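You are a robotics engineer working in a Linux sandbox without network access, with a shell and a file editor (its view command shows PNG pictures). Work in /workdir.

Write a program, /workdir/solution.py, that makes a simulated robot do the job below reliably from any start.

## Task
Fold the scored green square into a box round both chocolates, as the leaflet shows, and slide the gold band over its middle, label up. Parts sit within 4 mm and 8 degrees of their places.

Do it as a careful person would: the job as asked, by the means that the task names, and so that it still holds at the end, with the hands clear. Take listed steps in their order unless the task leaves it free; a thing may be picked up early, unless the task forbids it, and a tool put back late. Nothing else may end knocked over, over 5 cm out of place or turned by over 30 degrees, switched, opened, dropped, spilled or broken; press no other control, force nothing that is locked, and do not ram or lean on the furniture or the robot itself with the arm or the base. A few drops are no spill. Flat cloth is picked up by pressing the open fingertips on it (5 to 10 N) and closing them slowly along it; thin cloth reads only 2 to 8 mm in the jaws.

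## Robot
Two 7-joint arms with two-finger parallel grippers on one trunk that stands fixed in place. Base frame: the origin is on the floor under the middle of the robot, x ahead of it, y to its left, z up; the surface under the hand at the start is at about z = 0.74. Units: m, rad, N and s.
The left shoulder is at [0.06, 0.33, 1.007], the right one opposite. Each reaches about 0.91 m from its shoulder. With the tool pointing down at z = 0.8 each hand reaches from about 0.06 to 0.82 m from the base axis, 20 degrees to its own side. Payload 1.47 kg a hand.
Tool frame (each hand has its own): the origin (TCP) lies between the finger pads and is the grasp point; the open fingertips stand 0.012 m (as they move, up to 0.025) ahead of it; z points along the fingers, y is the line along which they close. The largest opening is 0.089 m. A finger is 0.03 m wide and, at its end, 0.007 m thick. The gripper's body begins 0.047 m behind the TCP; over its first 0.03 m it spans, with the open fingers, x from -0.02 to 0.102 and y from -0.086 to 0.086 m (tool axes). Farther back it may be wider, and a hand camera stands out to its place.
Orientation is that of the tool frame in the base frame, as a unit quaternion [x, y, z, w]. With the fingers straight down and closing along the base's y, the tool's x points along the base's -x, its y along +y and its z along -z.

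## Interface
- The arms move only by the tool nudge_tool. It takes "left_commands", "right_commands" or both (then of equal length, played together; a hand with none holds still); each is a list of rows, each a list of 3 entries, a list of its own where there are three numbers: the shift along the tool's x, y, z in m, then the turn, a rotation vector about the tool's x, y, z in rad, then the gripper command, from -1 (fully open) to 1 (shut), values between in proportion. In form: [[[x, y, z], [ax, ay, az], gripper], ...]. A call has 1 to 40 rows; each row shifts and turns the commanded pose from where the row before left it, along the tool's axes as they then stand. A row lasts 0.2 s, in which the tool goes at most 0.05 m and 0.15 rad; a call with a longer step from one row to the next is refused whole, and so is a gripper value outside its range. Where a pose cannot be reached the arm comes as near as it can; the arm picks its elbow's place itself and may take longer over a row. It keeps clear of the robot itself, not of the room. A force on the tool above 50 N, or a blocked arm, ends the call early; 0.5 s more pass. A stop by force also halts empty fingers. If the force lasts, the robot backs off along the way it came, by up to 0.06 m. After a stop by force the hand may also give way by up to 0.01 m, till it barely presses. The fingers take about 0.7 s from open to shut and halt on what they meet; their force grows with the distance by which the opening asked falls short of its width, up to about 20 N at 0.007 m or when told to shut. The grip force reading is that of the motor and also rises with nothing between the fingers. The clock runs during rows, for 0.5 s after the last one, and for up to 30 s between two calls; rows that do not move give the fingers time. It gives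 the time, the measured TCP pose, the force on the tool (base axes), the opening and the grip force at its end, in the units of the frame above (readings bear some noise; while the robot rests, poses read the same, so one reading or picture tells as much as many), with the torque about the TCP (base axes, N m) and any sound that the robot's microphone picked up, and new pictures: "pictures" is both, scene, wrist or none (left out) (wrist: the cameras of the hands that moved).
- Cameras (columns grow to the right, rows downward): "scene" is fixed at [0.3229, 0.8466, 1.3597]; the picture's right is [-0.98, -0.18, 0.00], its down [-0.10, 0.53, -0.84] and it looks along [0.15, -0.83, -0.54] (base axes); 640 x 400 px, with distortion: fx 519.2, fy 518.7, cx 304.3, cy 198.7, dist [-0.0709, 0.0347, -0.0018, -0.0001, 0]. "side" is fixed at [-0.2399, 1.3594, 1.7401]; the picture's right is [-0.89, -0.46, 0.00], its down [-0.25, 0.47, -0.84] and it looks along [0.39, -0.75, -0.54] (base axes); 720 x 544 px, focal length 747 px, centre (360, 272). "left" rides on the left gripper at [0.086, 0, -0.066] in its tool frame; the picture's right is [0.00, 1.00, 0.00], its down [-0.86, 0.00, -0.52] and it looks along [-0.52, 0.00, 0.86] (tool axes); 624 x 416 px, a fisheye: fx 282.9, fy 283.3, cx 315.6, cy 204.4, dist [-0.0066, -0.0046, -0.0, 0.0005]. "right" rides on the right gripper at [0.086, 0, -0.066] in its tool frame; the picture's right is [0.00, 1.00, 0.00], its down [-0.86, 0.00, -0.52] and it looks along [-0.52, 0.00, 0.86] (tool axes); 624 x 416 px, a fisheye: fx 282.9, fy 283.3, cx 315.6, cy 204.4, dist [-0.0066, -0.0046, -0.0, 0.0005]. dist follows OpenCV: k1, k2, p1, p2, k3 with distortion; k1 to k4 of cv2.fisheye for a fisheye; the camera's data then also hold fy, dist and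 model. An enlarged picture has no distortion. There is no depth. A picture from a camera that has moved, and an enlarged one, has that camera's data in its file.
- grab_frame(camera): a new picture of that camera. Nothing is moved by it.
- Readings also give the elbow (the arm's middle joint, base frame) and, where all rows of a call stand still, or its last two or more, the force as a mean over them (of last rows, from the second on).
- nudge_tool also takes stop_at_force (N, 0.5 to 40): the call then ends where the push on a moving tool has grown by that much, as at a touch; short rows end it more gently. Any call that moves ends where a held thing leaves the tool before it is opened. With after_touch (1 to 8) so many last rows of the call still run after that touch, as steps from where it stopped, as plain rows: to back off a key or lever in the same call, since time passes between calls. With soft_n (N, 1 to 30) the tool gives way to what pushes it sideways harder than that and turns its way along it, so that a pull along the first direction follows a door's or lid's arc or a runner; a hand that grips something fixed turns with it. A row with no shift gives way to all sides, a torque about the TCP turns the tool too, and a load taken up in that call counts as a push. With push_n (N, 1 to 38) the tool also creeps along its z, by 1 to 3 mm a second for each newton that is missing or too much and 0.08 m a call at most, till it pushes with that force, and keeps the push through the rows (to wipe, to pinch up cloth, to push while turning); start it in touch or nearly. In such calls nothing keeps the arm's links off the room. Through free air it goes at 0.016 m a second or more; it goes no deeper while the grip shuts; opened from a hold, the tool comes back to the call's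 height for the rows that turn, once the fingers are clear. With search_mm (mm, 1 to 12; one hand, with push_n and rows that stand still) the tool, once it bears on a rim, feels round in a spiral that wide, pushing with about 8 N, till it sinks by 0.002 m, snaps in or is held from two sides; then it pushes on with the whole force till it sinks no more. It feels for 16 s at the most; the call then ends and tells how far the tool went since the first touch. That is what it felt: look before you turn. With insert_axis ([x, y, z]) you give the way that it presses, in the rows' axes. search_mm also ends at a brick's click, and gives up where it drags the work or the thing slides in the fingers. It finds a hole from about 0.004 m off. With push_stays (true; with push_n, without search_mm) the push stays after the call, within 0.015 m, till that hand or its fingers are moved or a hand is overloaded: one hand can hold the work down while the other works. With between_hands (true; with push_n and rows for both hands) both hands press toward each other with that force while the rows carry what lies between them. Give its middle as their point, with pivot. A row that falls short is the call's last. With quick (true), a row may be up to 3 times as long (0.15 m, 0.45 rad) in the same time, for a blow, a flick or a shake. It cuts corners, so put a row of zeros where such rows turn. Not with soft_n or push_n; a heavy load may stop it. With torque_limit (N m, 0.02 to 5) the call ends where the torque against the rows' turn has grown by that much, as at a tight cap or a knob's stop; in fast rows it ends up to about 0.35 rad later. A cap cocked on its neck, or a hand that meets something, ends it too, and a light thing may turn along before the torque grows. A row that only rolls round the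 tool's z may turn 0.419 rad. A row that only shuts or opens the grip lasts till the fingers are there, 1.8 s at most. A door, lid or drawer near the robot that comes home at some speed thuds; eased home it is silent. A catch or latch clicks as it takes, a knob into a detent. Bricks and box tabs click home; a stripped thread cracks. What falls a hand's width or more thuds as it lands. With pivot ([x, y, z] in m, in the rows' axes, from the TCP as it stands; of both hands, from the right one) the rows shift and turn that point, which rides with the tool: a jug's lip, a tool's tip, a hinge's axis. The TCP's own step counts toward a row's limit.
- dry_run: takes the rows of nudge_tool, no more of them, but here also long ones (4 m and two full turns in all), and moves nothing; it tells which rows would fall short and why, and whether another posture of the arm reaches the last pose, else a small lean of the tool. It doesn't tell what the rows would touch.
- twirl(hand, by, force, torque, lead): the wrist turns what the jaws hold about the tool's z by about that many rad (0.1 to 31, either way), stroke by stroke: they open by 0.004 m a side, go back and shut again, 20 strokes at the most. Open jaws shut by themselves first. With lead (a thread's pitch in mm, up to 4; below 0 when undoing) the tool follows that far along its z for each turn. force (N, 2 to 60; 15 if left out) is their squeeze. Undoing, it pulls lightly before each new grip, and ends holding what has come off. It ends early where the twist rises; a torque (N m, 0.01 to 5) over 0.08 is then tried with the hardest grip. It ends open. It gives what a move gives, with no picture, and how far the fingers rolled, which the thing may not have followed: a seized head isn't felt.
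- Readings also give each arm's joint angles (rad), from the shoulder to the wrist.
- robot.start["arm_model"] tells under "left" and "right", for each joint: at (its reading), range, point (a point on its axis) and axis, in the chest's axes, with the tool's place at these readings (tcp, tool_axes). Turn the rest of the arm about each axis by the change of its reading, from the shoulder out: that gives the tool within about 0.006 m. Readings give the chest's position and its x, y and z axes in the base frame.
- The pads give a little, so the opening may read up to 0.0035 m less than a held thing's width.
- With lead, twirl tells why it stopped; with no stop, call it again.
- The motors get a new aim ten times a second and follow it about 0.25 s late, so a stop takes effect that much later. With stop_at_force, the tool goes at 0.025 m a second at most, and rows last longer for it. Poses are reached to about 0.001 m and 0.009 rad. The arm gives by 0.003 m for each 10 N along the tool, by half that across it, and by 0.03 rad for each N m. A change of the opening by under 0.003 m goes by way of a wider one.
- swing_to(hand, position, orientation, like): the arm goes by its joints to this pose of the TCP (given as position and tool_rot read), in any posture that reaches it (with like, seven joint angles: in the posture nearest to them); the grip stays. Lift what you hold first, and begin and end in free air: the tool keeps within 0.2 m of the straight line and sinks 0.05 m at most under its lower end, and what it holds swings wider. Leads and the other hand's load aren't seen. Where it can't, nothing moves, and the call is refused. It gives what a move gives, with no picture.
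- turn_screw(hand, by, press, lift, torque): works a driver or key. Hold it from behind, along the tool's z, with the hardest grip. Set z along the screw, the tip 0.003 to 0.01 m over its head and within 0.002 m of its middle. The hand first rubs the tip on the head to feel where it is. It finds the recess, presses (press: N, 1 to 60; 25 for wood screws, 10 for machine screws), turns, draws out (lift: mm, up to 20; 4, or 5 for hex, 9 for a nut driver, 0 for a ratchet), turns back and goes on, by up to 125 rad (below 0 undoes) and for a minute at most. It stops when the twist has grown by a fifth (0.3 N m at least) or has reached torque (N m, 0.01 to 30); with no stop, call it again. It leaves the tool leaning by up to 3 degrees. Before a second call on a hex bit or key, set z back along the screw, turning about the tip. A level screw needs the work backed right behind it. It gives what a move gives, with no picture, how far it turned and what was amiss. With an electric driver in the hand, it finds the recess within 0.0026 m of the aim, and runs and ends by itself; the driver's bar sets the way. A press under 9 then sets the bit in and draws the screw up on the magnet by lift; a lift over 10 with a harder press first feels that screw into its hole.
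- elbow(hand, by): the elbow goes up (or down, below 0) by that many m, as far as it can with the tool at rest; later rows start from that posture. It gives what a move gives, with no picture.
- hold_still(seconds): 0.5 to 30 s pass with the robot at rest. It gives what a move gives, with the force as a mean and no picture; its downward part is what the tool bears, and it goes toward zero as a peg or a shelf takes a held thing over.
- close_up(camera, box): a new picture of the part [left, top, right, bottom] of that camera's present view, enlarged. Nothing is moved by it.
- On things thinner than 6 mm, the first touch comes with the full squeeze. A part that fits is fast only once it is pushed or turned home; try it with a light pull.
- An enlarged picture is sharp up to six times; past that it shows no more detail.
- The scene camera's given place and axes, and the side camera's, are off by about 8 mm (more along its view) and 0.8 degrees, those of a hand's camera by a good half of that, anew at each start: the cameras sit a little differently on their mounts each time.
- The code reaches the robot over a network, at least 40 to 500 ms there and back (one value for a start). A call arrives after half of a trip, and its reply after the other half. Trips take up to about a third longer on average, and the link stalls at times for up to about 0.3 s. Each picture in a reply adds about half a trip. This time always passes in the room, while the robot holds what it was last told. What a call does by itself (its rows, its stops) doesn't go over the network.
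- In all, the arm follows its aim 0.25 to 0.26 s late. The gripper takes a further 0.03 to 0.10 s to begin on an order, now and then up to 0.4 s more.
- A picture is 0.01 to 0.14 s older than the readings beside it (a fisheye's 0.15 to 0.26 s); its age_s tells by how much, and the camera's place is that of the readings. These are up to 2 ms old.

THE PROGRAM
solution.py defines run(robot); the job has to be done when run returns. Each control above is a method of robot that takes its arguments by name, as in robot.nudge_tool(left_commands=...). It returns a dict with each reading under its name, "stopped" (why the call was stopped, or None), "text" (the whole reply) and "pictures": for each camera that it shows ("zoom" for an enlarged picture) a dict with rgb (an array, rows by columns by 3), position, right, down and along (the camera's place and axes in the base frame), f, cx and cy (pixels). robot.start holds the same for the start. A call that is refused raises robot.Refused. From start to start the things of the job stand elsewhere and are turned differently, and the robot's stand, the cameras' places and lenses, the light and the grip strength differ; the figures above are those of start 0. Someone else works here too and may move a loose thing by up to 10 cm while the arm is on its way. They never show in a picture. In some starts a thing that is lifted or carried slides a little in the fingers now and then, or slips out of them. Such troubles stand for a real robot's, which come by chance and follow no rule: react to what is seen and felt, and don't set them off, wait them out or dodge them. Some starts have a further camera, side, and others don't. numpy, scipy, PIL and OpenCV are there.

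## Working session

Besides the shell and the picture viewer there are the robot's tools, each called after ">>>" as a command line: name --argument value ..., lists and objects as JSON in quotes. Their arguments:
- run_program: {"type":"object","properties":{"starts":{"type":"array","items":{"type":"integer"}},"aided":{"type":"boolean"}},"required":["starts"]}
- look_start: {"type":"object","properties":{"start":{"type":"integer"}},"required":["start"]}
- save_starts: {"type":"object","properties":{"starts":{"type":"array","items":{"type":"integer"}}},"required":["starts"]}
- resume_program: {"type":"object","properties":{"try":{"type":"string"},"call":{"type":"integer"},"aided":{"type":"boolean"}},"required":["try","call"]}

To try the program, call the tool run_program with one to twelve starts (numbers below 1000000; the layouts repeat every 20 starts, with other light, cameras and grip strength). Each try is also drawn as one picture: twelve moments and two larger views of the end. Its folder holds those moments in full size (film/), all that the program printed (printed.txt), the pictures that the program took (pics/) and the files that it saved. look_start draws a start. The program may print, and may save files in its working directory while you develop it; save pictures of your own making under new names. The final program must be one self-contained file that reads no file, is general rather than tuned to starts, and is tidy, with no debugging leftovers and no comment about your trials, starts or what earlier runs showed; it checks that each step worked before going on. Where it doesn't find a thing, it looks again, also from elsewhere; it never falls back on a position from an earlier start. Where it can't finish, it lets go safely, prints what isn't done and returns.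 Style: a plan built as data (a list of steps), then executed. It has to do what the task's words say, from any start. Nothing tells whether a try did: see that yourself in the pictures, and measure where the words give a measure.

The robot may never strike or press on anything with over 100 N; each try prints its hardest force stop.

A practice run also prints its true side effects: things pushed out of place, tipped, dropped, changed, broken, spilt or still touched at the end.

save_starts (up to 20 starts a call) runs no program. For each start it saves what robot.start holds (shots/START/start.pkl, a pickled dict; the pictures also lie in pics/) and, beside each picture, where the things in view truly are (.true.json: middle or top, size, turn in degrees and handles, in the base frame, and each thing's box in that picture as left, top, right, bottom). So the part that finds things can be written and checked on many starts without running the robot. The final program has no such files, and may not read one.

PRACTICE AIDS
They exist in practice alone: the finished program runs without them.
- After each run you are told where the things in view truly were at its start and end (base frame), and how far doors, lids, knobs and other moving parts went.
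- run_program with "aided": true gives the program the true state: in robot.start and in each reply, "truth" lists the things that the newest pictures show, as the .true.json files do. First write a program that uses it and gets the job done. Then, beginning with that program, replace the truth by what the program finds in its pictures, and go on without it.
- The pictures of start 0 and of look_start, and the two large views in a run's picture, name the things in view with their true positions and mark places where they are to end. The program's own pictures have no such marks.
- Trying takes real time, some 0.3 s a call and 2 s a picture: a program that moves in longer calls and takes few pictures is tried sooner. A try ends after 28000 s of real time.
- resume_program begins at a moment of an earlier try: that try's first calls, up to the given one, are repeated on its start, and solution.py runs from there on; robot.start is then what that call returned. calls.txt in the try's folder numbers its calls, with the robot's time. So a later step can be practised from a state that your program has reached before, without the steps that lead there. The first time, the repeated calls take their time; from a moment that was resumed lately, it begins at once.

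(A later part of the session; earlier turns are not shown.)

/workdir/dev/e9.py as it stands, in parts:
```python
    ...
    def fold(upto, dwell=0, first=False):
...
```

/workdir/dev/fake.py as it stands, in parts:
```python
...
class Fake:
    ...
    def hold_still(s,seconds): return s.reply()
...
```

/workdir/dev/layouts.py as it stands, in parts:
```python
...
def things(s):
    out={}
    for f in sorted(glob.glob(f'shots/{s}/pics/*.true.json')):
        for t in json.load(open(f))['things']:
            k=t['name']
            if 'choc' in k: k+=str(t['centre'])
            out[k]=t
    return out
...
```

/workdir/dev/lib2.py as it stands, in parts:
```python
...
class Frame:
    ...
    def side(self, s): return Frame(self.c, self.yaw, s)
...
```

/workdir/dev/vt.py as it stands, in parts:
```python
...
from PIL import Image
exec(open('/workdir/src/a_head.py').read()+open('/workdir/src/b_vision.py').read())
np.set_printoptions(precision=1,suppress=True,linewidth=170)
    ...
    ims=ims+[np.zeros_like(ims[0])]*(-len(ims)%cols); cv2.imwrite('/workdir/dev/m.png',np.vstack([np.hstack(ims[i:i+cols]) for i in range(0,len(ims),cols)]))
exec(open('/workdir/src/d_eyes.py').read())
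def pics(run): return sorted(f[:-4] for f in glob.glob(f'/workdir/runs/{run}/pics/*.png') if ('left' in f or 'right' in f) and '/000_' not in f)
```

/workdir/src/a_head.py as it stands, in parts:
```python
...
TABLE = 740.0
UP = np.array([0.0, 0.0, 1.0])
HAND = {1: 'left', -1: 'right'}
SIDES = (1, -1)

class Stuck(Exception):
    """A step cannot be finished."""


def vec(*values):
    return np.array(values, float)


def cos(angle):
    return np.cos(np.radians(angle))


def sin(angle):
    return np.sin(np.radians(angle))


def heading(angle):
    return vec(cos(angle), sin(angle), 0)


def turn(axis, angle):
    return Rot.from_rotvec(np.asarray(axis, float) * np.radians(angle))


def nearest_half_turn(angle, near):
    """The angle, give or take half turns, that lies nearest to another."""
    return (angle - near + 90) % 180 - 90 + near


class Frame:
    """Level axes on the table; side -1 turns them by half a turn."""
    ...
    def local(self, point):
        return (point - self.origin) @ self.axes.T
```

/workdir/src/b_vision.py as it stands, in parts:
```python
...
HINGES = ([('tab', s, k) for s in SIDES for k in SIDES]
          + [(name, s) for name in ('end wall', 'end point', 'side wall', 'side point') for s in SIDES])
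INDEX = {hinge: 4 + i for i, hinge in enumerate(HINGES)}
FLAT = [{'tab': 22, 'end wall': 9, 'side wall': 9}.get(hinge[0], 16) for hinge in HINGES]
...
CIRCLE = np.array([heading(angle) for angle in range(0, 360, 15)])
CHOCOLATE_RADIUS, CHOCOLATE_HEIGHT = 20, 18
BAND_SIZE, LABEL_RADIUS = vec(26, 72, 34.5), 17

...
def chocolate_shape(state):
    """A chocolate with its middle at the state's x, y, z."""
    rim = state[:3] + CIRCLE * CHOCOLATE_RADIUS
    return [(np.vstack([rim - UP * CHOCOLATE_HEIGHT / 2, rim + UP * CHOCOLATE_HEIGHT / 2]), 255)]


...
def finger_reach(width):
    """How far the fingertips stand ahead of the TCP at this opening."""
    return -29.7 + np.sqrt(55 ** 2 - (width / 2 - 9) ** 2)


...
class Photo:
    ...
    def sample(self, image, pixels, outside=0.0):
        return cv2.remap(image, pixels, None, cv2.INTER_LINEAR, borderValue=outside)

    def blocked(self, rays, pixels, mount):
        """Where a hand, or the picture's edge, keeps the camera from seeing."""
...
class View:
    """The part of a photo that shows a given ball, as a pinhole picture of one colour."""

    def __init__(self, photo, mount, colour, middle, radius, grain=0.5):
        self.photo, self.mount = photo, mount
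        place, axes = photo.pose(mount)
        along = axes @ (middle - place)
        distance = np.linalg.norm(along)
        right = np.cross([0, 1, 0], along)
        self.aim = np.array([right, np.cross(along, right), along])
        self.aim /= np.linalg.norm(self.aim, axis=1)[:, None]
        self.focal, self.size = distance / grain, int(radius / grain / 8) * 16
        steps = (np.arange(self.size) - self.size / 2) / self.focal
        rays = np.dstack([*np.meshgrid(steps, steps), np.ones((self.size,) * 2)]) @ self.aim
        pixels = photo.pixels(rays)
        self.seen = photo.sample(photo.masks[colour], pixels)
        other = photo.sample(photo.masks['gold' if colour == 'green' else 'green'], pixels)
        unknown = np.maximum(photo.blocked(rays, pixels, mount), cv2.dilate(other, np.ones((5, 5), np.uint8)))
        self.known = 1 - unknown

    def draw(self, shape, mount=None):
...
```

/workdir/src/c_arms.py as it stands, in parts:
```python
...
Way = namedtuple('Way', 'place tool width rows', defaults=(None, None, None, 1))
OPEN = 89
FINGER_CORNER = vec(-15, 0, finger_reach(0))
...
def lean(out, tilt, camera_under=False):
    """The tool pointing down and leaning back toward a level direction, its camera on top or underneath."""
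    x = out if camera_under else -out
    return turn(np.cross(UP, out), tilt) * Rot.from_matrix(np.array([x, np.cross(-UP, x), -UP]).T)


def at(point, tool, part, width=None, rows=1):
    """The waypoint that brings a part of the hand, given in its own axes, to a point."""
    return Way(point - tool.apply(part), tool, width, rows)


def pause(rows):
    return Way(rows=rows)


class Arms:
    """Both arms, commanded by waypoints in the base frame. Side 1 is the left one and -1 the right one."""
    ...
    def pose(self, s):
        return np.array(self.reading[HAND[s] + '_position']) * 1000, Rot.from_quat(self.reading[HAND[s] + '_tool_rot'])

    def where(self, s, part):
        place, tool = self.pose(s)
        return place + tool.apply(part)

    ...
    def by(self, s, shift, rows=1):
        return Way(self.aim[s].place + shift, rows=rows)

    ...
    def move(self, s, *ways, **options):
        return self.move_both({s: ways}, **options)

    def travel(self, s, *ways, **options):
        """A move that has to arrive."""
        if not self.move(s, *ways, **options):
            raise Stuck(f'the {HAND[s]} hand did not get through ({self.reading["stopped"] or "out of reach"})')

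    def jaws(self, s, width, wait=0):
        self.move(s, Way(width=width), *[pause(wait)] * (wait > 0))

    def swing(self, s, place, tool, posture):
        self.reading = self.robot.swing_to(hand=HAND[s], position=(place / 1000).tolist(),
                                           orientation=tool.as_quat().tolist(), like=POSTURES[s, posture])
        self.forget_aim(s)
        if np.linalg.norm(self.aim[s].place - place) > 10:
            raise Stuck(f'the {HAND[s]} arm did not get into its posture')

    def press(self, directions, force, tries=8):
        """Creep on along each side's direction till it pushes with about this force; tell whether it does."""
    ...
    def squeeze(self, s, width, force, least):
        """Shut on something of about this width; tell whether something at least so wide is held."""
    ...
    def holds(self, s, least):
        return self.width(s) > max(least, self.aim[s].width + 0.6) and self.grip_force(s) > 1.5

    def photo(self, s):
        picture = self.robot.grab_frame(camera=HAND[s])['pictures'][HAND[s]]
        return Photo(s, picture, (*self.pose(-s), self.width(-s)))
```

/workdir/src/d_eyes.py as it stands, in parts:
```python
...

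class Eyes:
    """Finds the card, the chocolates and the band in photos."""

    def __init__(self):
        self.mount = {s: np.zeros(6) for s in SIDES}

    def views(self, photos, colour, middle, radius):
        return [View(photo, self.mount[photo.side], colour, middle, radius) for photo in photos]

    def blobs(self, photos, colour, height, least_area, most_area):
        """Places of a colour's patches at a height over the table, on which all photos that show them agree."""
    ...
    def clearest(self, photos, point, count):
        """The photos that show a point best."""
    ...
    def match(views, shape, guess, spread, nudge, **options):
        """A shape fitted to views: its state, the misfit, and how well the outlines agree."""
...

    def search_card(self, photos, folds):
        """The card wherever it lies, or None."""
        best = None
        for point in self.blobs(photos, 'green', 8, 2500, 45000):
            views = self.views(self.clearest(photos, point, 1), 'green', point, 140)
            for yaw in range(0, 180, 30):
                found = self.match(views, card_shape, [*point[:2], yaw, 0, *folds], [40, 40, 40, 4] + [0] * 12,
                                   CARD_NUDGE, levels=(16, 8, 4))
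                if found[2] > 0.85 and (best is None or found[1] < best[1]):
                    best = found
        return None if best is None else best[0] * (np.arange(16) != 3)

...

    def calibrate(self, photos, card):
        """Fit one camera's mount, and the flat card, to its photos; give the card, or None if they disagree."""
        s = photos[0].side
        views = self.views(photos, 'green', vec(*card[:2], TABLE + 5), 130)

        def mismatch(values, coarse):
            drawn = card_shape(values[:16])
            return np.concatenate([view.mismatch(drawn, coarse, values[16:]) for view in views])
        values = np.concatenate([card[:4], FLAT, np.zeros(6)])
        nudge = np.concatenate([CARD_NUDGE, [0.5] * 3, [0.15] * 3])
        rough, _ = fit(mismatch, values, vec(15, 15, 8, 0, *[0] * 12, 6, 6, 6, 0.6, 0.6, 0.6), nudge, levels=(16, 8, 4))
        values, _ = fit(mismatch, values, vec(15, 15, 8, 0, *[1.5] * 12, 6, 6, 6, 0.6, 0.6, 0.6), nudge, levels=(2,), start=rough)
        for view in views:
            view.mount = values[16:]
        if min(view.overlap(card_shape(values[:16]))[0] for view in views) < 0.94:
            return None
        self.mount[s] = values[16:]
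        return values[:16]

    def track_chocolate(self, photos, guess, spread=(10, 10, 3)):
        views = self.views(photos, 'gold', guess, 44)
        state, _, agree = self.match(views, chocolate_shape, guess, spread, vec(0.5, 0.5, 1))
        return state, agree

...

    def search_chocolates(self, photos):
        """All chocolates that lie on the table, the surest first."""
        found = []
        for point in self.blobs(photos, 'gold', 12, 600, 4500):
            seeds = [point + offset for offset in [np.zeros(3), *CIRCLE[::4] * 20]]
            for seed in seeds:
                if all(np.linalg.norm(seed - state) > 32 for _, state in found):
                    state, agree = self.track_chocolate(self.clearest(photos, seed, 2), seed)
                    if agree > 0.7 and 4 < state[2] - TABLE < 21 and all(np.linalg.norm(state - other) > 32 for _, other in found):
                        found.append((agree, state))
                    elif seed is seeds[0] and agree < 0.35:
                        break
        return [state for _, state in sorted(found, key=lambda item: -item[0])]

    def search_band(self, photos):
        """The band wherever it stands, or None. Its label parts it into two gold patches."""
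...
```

```bash
cd /workdir; python3 - <<'EOF'
s=open('src/a_head.py').read()
s=s.replace('''class Stuck(Exception):
    """A step cannot be finished."""
''','''class Amiss(Exception):
    """A step has not come out as it should."""
''')
open('src/a_head.py','w').write(s)
s=open('src/c_arms.py').read().replace('Stuck','Amiss')
s=s.replace("""        picture = self.robot.grab_frame""","""        self.wait(0.5)
        picture = self.robot.grab_frame""").replace("""    def photo(self, s):""","""    def wait(self, seconds):
        self.reading = self.robot.hold_still(seconds=seconds)

    def photo(self, s):""")
open('src/c_arms.py','w').write(s)
s=open('src/b_vision.py').read()
s=s.replace("""    def __init__(self, photo, mount, colour, middle, radius, grain=0.5):""","""    def __init__(self, photo, mount, colour, middle, radius, screen=(), grain=0.5):""")
s=s.replace("""        other = photo.sample(photo.masks['gold' if colour == 'green' else 'green'], pixels)
        unknown = np.maximum(photo.blocked(rays, pixels, mount), cv2.dilate(other, np.ones((5, 5), np.uint8)))
        self.known = 1 - unknown
""","""        in_front = self.draw([(corners, 255) for corners, _ in screen])
        if colour == 'green':
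            in_front = np.maximum(in_front, photo.sample(photo.masks['gold'], pixels))
        self.known = 1 - np.maximum(photo.blocked(rays, pixels, mount), cv2.dilate(in_front, np.ones((5, 5), np.uint8)))
""")
s=s.replace("""    rim = state[:3] + CIRCLE * CHOCOLATE_RADIUS
    return [(np.vstack([rim - UP * CHOCOLATE_HEIGHT / 2, rim + UP * CHOCOLATE_HEIGHT / 2]), 255)]
""","""    return [(state[:3] + CHOCOLATE, 255)]
""").replace("CHOCOLATE_RADIUS, CHOCOLATE_HEIGHT = 20, 18\n","CHOCOLATE = np.vstack([CIRCLE * radius + UP * z for radius, z in ((18, -9), (19.5, -6), (19.5, 6), (18, 9))])\n")
open('src/b_vision.py','w').write(s)
s=open('src/d_eyes.py').read()
s=s.replace("""    def views(self, photos, colour, middle, radius):
        return [View(photo, self.mount[photo.side], colour, middle, radius) for photo in photos]""","""    def views(self, photos, colour, middle, radius, screen=()):
        return [View(photo, self.mount[photo.side], colour, middle, radius, screen) for photo in photos]""")
a=s.index('    def search_card'); b=s.index('    def calibrate')
s=s[:a]+'''    def search_card(self, photos, folds, yaws):
        """The card wherever it lies, or None."""
        best = None
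        for point in self.blobs(photos, 'green', 8, 2000, 45000):
            views = self.views(self.clearest(photos, point, 1), 'green', point, 140)
            for yaw in yaws:
                found = self.match(views, card_shape, [*point[:2], yaw, 0, *folds], [40, 40, 40, 4] + [0] * 12,
                                   CARD_NUDGE, levels=(16, 8, 4))
                if found[2] > 0.85 and (best is None or found[1] < best[1]):
                    best = found
        return None if best is None else best[0] * (np.arange(16) != 3)

    def track_card(self, photos, guesses, hinge_spread, screen=()):
        """The card near the likeliest of the guesses, or None."""
        views = self.views(photos, 'green', vec(*guesses[0][:2], TABLE + 15), 125, screen)
        fits = [self.match(views, card_shape, guess, [8, 8, 6, 0, *hinge_spread], CARD_NUDGE) for guess in guesses]
        state, _, agree = min(fits, key=lambda found: found[1])
        return state if agree > 0.87 else None

'''+s[b:]
s=s.replace('''    def search_chocolates(self, photos):
        """All chocolates that lie on the table, the surest first."""''','''    def search_chocolates(self, photos, band):
        """All chocolates that lie on the table, the surest first."""''')
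s=s.replace("""        return [state for _, state in sorted(found, key=lambda item: -item[0])]""","""        return [state for _, state in sorted(found, key=lambda item: -item[0])
                if band is None or min(np.linalg.norm((state - part)[:2]) for part in band_parts(band)) > 24]""")
s=s.replace('''class Eyes:''','''def band_parts(band):
    """Three points along the band, each with about 18 mm of it round about."""
    return [band[:3] + heading(band[3] + 90) * along for along in (-22, 0, 22)]


class Eyes:''')
open('src/d_eyes.py','w').write(s)
EOF
cat > src/e_job.py <<'EOF'

# ---------------------------------------------------------------- the job

SPOT = (415, 305, 100)
SHOULDER = {1: vec(60, 330), -1: vec(60, -330)}
HOME = {1: vec(390, 560, 990), -1: vec(410, -250, 990)}
LOOKOUTS = [(-1, vec(440, -20, 990)), (-1, vec(410, -330, 990)), (-1, HOME[-1]), (1, vec(440, 270, 990)), (1, HOME[1])]
CALIBRATION_LOOKS = [(0, 52, 0, 240), (45, 30, 0, 320), (20, 10, 50, 200), (20, 10, -50, 200), (0, 40, 0, 190)]
CAMERA, GAZE = vec(86, 0, -66), vec(-sin(20), 0, cos(20))
CHOCOLATE_LEAN, CHOCOLATE_PLACE = 36, 21.5
TRIES = 3


def own_side(s, toward_robot=0):
    """The level direction from the work toward a hand's own side."""
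    return heading(SPOT[2] + s * toward_robot) * s


def resting(s):
    return lean(own_side(s, 10), 31)


def in_the_way(point, card, margin):
    """Whether a thing lies where the card will be drawn along, or where the hands will work on it."""
    x, y, _ = Frame(*SPOT).local(point)
    path = np.linalg.norm(np.linspace(card[:2], SPOT[:2], 20) - point[:2], axis=1)
    return (np.hypot(x, y) < 140 + margin or (abs(x) < 185 + margin and abs(y) < 50 + margin)
            or path.min() < min(100 + margin, path[0] - 10))


class Job:
    """What is known of the things, and the moves that the plan is made of."""

    def __init__(self, robot):
        self.arms, self.eyes = Arms(robot), Eyes()
        self.folds = dict(zip(HINGES, FLAT))
        self.card = self.band = None
        self.loose, self.packed, self.photos = [], [], []

    # ------------------------------------------------------------ getting about

    def frame(self, s):
        """The card's axes, turned so that this side's hand is toward +x."""
        return Frame(*self.card[:3], s)

    def rise(self, s, height=170):
        place = self.arms.aim[s].place
        return Way(vec(*place[:2], max(place[2], TABLE + height)))

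    def go_home(self, s):
        self.arms.travel(s, self.rise(s), Way(HOME[s]), step=45)
        self.arms.swing(s, HOME[s], resting(s), 'reach in')

    def stand_by(self, s, posture='reach in'):
        """Wait beside the work, in the posture for what comes next."""
        spot = Frame(*SPOT, s)
        tool = {'reach in': lean(spot.x, 45), 'end': lean(spot.x, 10, True), 'side': lean(-spot.y, 20, True)}[posture]
        self.arms.travel(s, self.rise(s), Way(spot(190, 0, 170)), step=40)
        self.arms.swing(s, spot(190, 0, 170), tool, posture)

    # ------------------------------------------------------------ looking

    def gaze(self, s, point, tool, distance):
        self.arms.travel(s, at(point, tool, CAMERA + GAZE * distance), step=45)
        return self.arms.photo(s)

    def look_round(self, shift):
        for s in SIDES:
            self.go_home(s)
        self.photos = []
        for s, place in LOOKOUTS:
            self.arms.travel(s, Way(place + vec(shift, 0, 0), resting(s), 0), step=45)
            self.photos.append(self.arms.photo(s))

    def look(self, *sides, expect=None, screen=(), photos=()):
        """Measure the card. Folds that are expected to have changed are measured freely."""
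        expect = expect or {}
        photos = [*photos, *map(self.arms.photo, sides)]
        choices = [list((self.folds | expect).values())] + [list(self.folds.values())] * bool(expect)
        spread = [12 if hinge in expect else 3 for hinge in HINGES]
        place = self.card
        for _ in range(2):
            card = self.eyes.track_card(photos, [vec(*place[:4], *folds) for folds in choices], spread, screen)
            if card is not None:
                self.card = card
                return photos
            place = self.eyes.search_card(photos, choices[0], self.card[2] + vec(0, 35, -35))
            if place is None:
                break
        raise Amiss('the card is not where it was, or not in the shape it should have')

    def fold_of(self, *hinge):
        return self.card[INDEX[hinge]]

    def find_card(self):
        for shift in (0, -70, 50):
            self.look_round(shift)
            yaws = range(10, 190, 30) if self.card is None else self.card[2] + vec(0, 30, -30, 60, -60)
            card = self.eyes.search_card(self.photos, list(self.folds.values()), yaws)
            if card is not None:
                self.card = card
                return
        raise Amiss('the green square is not in sight')

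    def calibrate(self, s):
        middle = vec(*self.card[:2], TABLE)
        photos = [self.gaze(s, middle, lean(own_side(s, around), tilt) * turn(UP, roll), distance)
                  for around, tilt, roll, distance in CALIBRATION_LOOKS]
        self.arms.travel(s, self.rise(s), Way(HOME[s], resting(s)), step=45)
        card = self.eyes.calibrate(photos, self.card)
        if card is None:
            raise Amiss(f'the {HAND[s]} camera\'s pictures of the green square do not agree')
        self.card = card

    def find_loose_things(self):
        for shift in (None, 0, -70, 50):
            if shift is not None:
                self.look_round(shift)
            self.band = self.eyes.search_band(self.photos)
            found = self.eyes.search_chocolates(self.photos, self.band)
            self.loose = [place for place in found if not self.in_box(place)][:2 - len(self.packed)]
            if self.band is not None and len(self.loose) + len(self.packed) == 2:
                return
        raise Amiss('the gold band is not in sight' if self.band is None else 'a chocolate is not in sight')

    def in_box(self, place):
        x, y, _ = self.frame(1).local(place)
        return abs(x) < 45 and abs(y) < 32

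    # ------------------------------------------------------------ chocolates

    def clearance(self, place, out):
        """How far open fingers round a chocolate, leaning toward out, stay from the other things."""
        others = [other for other in self.loose if np.linalg.norm(other - place) > 25] + band_parts(self.band)
        offsets = (np.array(others) - place) @ np.array([out, np.cross(UP, out)]).T
        gaps = np.abs([offsets[:, 0] - 13, np.abs(offsets[:, 1]) - 37]).T - (32, 7)
        return np.linalg.norm(gaps.clip(0), axis=1).min() - 20

    def grasp_chocolate(self, s, place):
        """Pick up the chocolate that was seen at this place; give where it sits in the hand."""
        arms, part = self.arms, vec(-6, 0, finger_reach(38) + 1)
        wish = (45 if s > 0 else 65) if place[0] > 560 else 20
        around = max(range(wish - 45, wish + 31, 15), key=lambda a: min(self.clearance(place, own_side(s, a)), 8) - abs(a - wish) / 20)
        tool = lean(own_side(s, around), CHOCOLATE_LEAN)
        arms.jaws(s, 62)
        arms.travel(s, self.rise(s))
        photos = [self.gaze(s, place, tool, 230)]
        place, agree = self.eyes.track_chocolate(photos, place)
        if agree < 0.7:
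            raise Amiss('the chocolate is no longer where it was seen')
        arms.travel(s, at(place + UP * 60, tool, part), at(place + UP * 32, tool, part), step=20)
        place, agree = self.eyes.track_chocolate(photos + [arms.photo(s)], place)
        if agree < 0.75:
            raise Amiss('the chocolate moved while the hand came down')
        place[2] = np.clip(place[2], TABLE + 9, TABLE + 15)
        if not arms.move(s, at(place + UP * 24, tool, part), at(place, tool, part), step=2, stop_at_force=4):
            if arms.where(s, part)[2] > place[2] + 6:
                raise Amiss('the fingers met something on the way down to the chocolate')
            arms.move(s, arms.by(s, UP * 2))
        arms.move(s, Way(width=46, rows=2))
        if not arms.squeeze(s, 38.5, 6, 33):
            raise Amiss('the fingers missed the chocolate')
        arms.travel(s, arms.by(s, UP * 65), step=20)
        return part

    def chocolate_in_hand(self, s, part):
        """Look how the chocolate sits in the fingers; give that, and the photo."""
        photo = self.arms.photo(s)
        place, agree = self.eyes.track_chocolate([photo], self.arms.where(s, part), (5, 5, 2))
        if agree < 0.6 or not self.arms.holds(s, 33):
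            raise Amiss('the chocolate slipped out of the fingers')
        tcp, tool = self.arms.pose(s)
        return tool.inv().apply(place - tcp) * (1, 0, 1), photo

    def set_down(self, s, *ways, width):
        """Lower what is held till it lands, and let go."""
        self.arms.move(s, *ways, step=1.5, stop_at_force=3)
        self.arms.jaws(s, width, wait=3)

    def free_place(self, near, margin):
        others = [other for other in self.loose + band_parts(self.band) if np.linalg.norm((other - near)[:2]) > 30]
        places = [vec(x, y, TABLE) for x in range(350, 540, 20) for y in range(-200, 120, 20)]
        places = [place for place in places if not in_the_way(place, self.card, margin + 15)
                  and np.linalg.norm(place[:2] - self.card[:2]) > 125 + margin
                  and all(np.linalg.norm((place - other)[:2]) > 65 + margin for other in others)]
        if not places:
            raise Amiss('there is no free place on the table')
        return min(places, key=lambda place: np.linalg.norm(place[:2] - (430, 30)))

    def move_chocolate_aside(self, index):
        s = 1 if self.loose[index][1] > 150 else -1
        goal = self.free_place(self.loose[index], 20) + UP * 9
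        self.go_home(-s)
        part = self.grasp_chocolate(s, self.loose[index])
        tool = lean(own_side(s, 20), CHOCOLATE_LEAN)
        self.arms.travel(s, at(goal + UP * 65, tool, part))
        part, _ = self.chocolate_in_hand(s, part)
        self.arms.travel(s, at(goal + UP * 14, tool, part), step=15)
        self.set_down(s, at(goal, tool, part), width=55)
        self.loose[index] = self.arms.where(s, part)
        self.go_home(s)

    def clear_work_place(self):
        for index, place in enumerate(self.loose):
            if in_the_way(place, self.card, 20):
                self.move_chocolate_aside(index)
        if any(in_the_way(part, self.card, 35) for part in band_parts(self.band)):
            self.carry_band(self.free_place(self.band[:3], 40), own_side(-1))
            self.go_home(-1)

    def pack_chocolate(self, s):
        """Each hand lays one chocolate into its own end of the box, the left hand the one nearer to it."""
        if s in self.packed:
            return
        def nearest():
            return min(range(len(self.loose)), key=lambda i: -s * self.loose[i][1])
        if np.linalg.norm(self.loose[nearest()][:2] - SHOULDER[s]) > 740:
            self.move_chocolate_aside(nearest())
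        index = nearest()
        self.go_home(-s)
        self.stand_by(s)
        self.look(s)
        part = self.grasp_chocolate(s, self.loose[index])
        card = self.frame(s)
        self.arms.travel(s, at(card(130, 0, 80), lean(card.x, CHOCOLATE_LEAN), part),
                         at(card(75, 0, 85), lean(card.x, CHOCOLATE_LEAN), part))
        part, photo = self.chocolate_in_hand(s, part)
        self.look(photos=[photo])
        card = self.frame(s)
        tool = lean(card.x, CHOCOLATE_LEAN)
        self.arms.travel(s, *[at(card(x, 0, z), tool, part) for x, z in ((45, 75), (32, 45), (CHOCOLATE_PLACE, 22))], step=8)
        self.set_down(s, at(card(CHOCOLATE_PLACE, 0, 10), tool, part), width=43)
        self.arms.travel(s, at(card(26, 0, 24), tool, part), at(card(75, 0, 110), tool, part), step=10)
        photos = self.look(s)
        place, agree = self.eyes.track_chocolate(photos, self.frame(s)(CHOCOLATE_PLACE, 0, 10), (5, 5, 1))
        if agree < 0.6 or np.linalg.norm(self.frame(s).local(place) - (CHOCOLATE_PLACE, 0, 10)) > 8:
            raise Amiss('the chocolate does not lie in its end of the box')
        self.packed.append(s)
        del self.loose[index]

EOF
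cat > src/f_fold.py <<'EOF'
    # ------------------------------------------------------------ raising the walls

    def card_is_off(self, distance, angle):
        return np.linalg.norm(self.card[:2] - SPOT[:2]) > distance or abs(self.card[2] - SPOT[2]) > angle

    def bring_card(self):
        """Draw the card to the work place under two fingertips; it follows them with some slip."""
        arms, width, slip = self.arms, 56, 0.22
        tips = vec(0, 0, finger_reach(width))
        if self.folds == dict(zip(HINGES, FLAT)):
            self.card[2] = nearest_half_turn(self.card[2], SPOT[2])
        if not self.card_is_off(8, 3):
            return
        self.go_home(-1)
        arms.travel(1, self.rise(1))
        arms.swing(1, self.frame(1)(0, 0, 200), lean(heading(self.card[2] - 90), 0, True), 'down')
        arms.travel(1, at(self.frame(1)(0, 0, 90), arms.aim[1].tool, tips, width))
        for _ in range(16):
            self.look(1)
            if not self.card_is_off(8, 3):
                return
            shift, swivel = vec(*(SPOT[:2] - self.card[:2]), 0), np.clip(SPOT[2] - self.card[2], -30, 30)
            swivel *= np.linalg.norm(shift) < 110
            shift /= max(1, np.linalg.norm(shift) / 45)
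            start = self.frame(1).origin - shift * slip
            tool = lean(heading(self.card[2] - 90 - swivel * slip), 0, True)
            arms.travel(1, at(start + UP * 30, tool, tips, width), at(start + UP * 12, tool, tips))
            arms.move(1, at(start - UP * 0.5, tool, tips), step=3, stop_at_force=8)
            arms.press({1: -UP}, 6)
            arms.move(1, Way(arms.aim[1].place + shift * (1 + 2 * slip), turn(UP, swivel * (1 + 2 * slip)) * tool), step=6, swivel=0.05)
            arms.move(1, Way(arms.aim[1].place + UP * 3, width=width + 6))
            arms.travel(1, arms.by(1, UP * 85))
        raise Amiss('the card does not follow the fingers')

    def pin(self, s, x, y, tilt, worker_posture):
        """One hand pins the card's base down, while the other gets ready to fold."""
        arms = self.arms
        self.stand_by(s)
        self.look(s)
        if self.card_is_off(20, 10):
            self.bring_card()
            self.stand_by(-s, worker_posture)
            self.stand_by(s)
            self.look(s)
        self.stand_by(-s, worker_posture)
        card = self.frame(s)
        tool = lean(card.x, tilt)
        arms.travel(s, at(card(x + 30, y, 90), tool, FINGER_CORNER, 0), at(card(x, y, 40), tool, FINGER_CORNER),
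                    at(card(x, y, 8), tool, FINGER_CORNER))
        arms.move(s, at(card(x, y, -0.3), tool, FINGER_CORNER), step=3)
        pressed = arms.press({s: -UP}, 5)
        self.look(s)
        if not pressed or np.linalg.norm(self.frame(s).local(arms.where(s, FINGER_CORNER)) - (x, y, 0)) > 6:
            raise Amiss('the finger does not pin the card where it should')

    def fold_till(self, s, stroke, hinge, least, expect):
        """Repeat a stroke till the pinning hand's camera shows that the fold has taken."""
        for _ in range(TRIES):
            stroke()
            self.look(-s, expect=expect)
            if self.fold_of(*hinge) >= least:
                self.folds |= expect
                return
        raise Amiss(f'the {hinge[0]} does not stay up')

    def unpin(self, s):
        self.arms.travel(s, self.arms.by(s, UP * 25), self.arms.by(s, UP * 90 + self.frame(s).x * 40), step=15)

    def tab_stroke(self, s, k):
        """One open finger slides under the tab and lays it well over, since it springs back."""
        card, tilt = self.frame(s), 6 if k > 0 else 20
        tool = turn(np.cross(UP, card.y * k), tilt) * lean(card.x, 0, True)
        part = vec(0, OPEN / 2 * np.sign(tool.apply([0, 1, 0]) @ card.y * k), finger_reach(OPEN))
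        low = 2 + 7 * sin(tilt)

        def tip(out, z, rows=1):
            return at(card(62, k * (30.4 + out), z), tool, part, OPEN, rows)
        self.arms.jaws(s, OPEN)
        self.arms.travel(s, tip(28, 50), tip(26, low))
        self.arms.move(s, tip(19.5 - tilt / 20, low), tip(17, 7.5), tip(14, 11.5), tip(9, 14), step=2)
        self.arms.move(s, *[tip(15 * cos(a), 2 + 15 * sin(a)) for a in range(70, 131, 15)], pause(12), step=3)
        self.arms.travel(s, tip(-8, 22), tip(0, 50), step=10)

    def wall_stroke(self, s, kind):
        """The shut fingers lift a flap by its point, then push its wall well over."""
        card = self.frame(s)
        out, edge, reach, over = (card.x, 45, 53.5, 98) if kind == 'end' else (-card.y, 32, 65, 140)

        def tip(far, z, tilt):
            aside = np.clip(18 - far, 0, 30) * (kind == 'side')
            return at(card(aside, 0, z) + out * (edge + far), lean(out, tilt, True), FINGER_CORNER, 0)
        self.arms.travel(s, tip(reach + 25, 70, 12), tip(reach + 8, 8.5, 12))
        self.arms.move(s, tip(reach - 1, 8.5, 12), tip(reach - 5, 15, 20), tip(reach - 12, 23, 25), step=3)
        arc = [tip(0.5 + 21 * cos(a), 0.8 + 21 * sin(a), 25) for a in np.linspace(85, over, 5)]
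        self.arms.move(s, tip(20, 22, 25), *arc, pause(12), step=4)
        self.arms.travel(s, tip(5, 23, 25), tip(35, 26, 25), tip(50, 90, 25), step=15)

    def fold_tabs(self, s):
        self.pin(-s, 24, 0, 53, 'end')
        for k in SIDES:
            hinge = ('tab', s, k * s)
            self.fold_till(s, lambda: self.tab_stroke(s, k), hinge, 55, {hinge: 70})
        self.unpin(-s)

    def raise_end_wall(self, s):
        self.pin(-s, *((4, 0, 45) if self.folds['end wall', -s] > 30 else (24, 0, 53)), 'end')
        self.fold_till(s, lambda: self.wall_stroke(s, 'end'), ('end wall', s), 35, {('end wall', s): 50})
        self.unpin(-s)

    def raise_side_wall(self, s):
        self.pin(-s, 12, -16, 42, 'side')
        expect = {('side wall', -s): 72, ('side point', -s): 3}
        expect |= {('end wall', end): 39 for end in SIDES} | {('tab', end, -s): 81 for end in SIDES}
        self.fold_till(s, lambda: self.wall_stroke(s, 'side'), ('side wall', -s), 60, expect)
        self.unpin(-s)
        self.stand_by(s)

EOF
```

```text
(no output)
```

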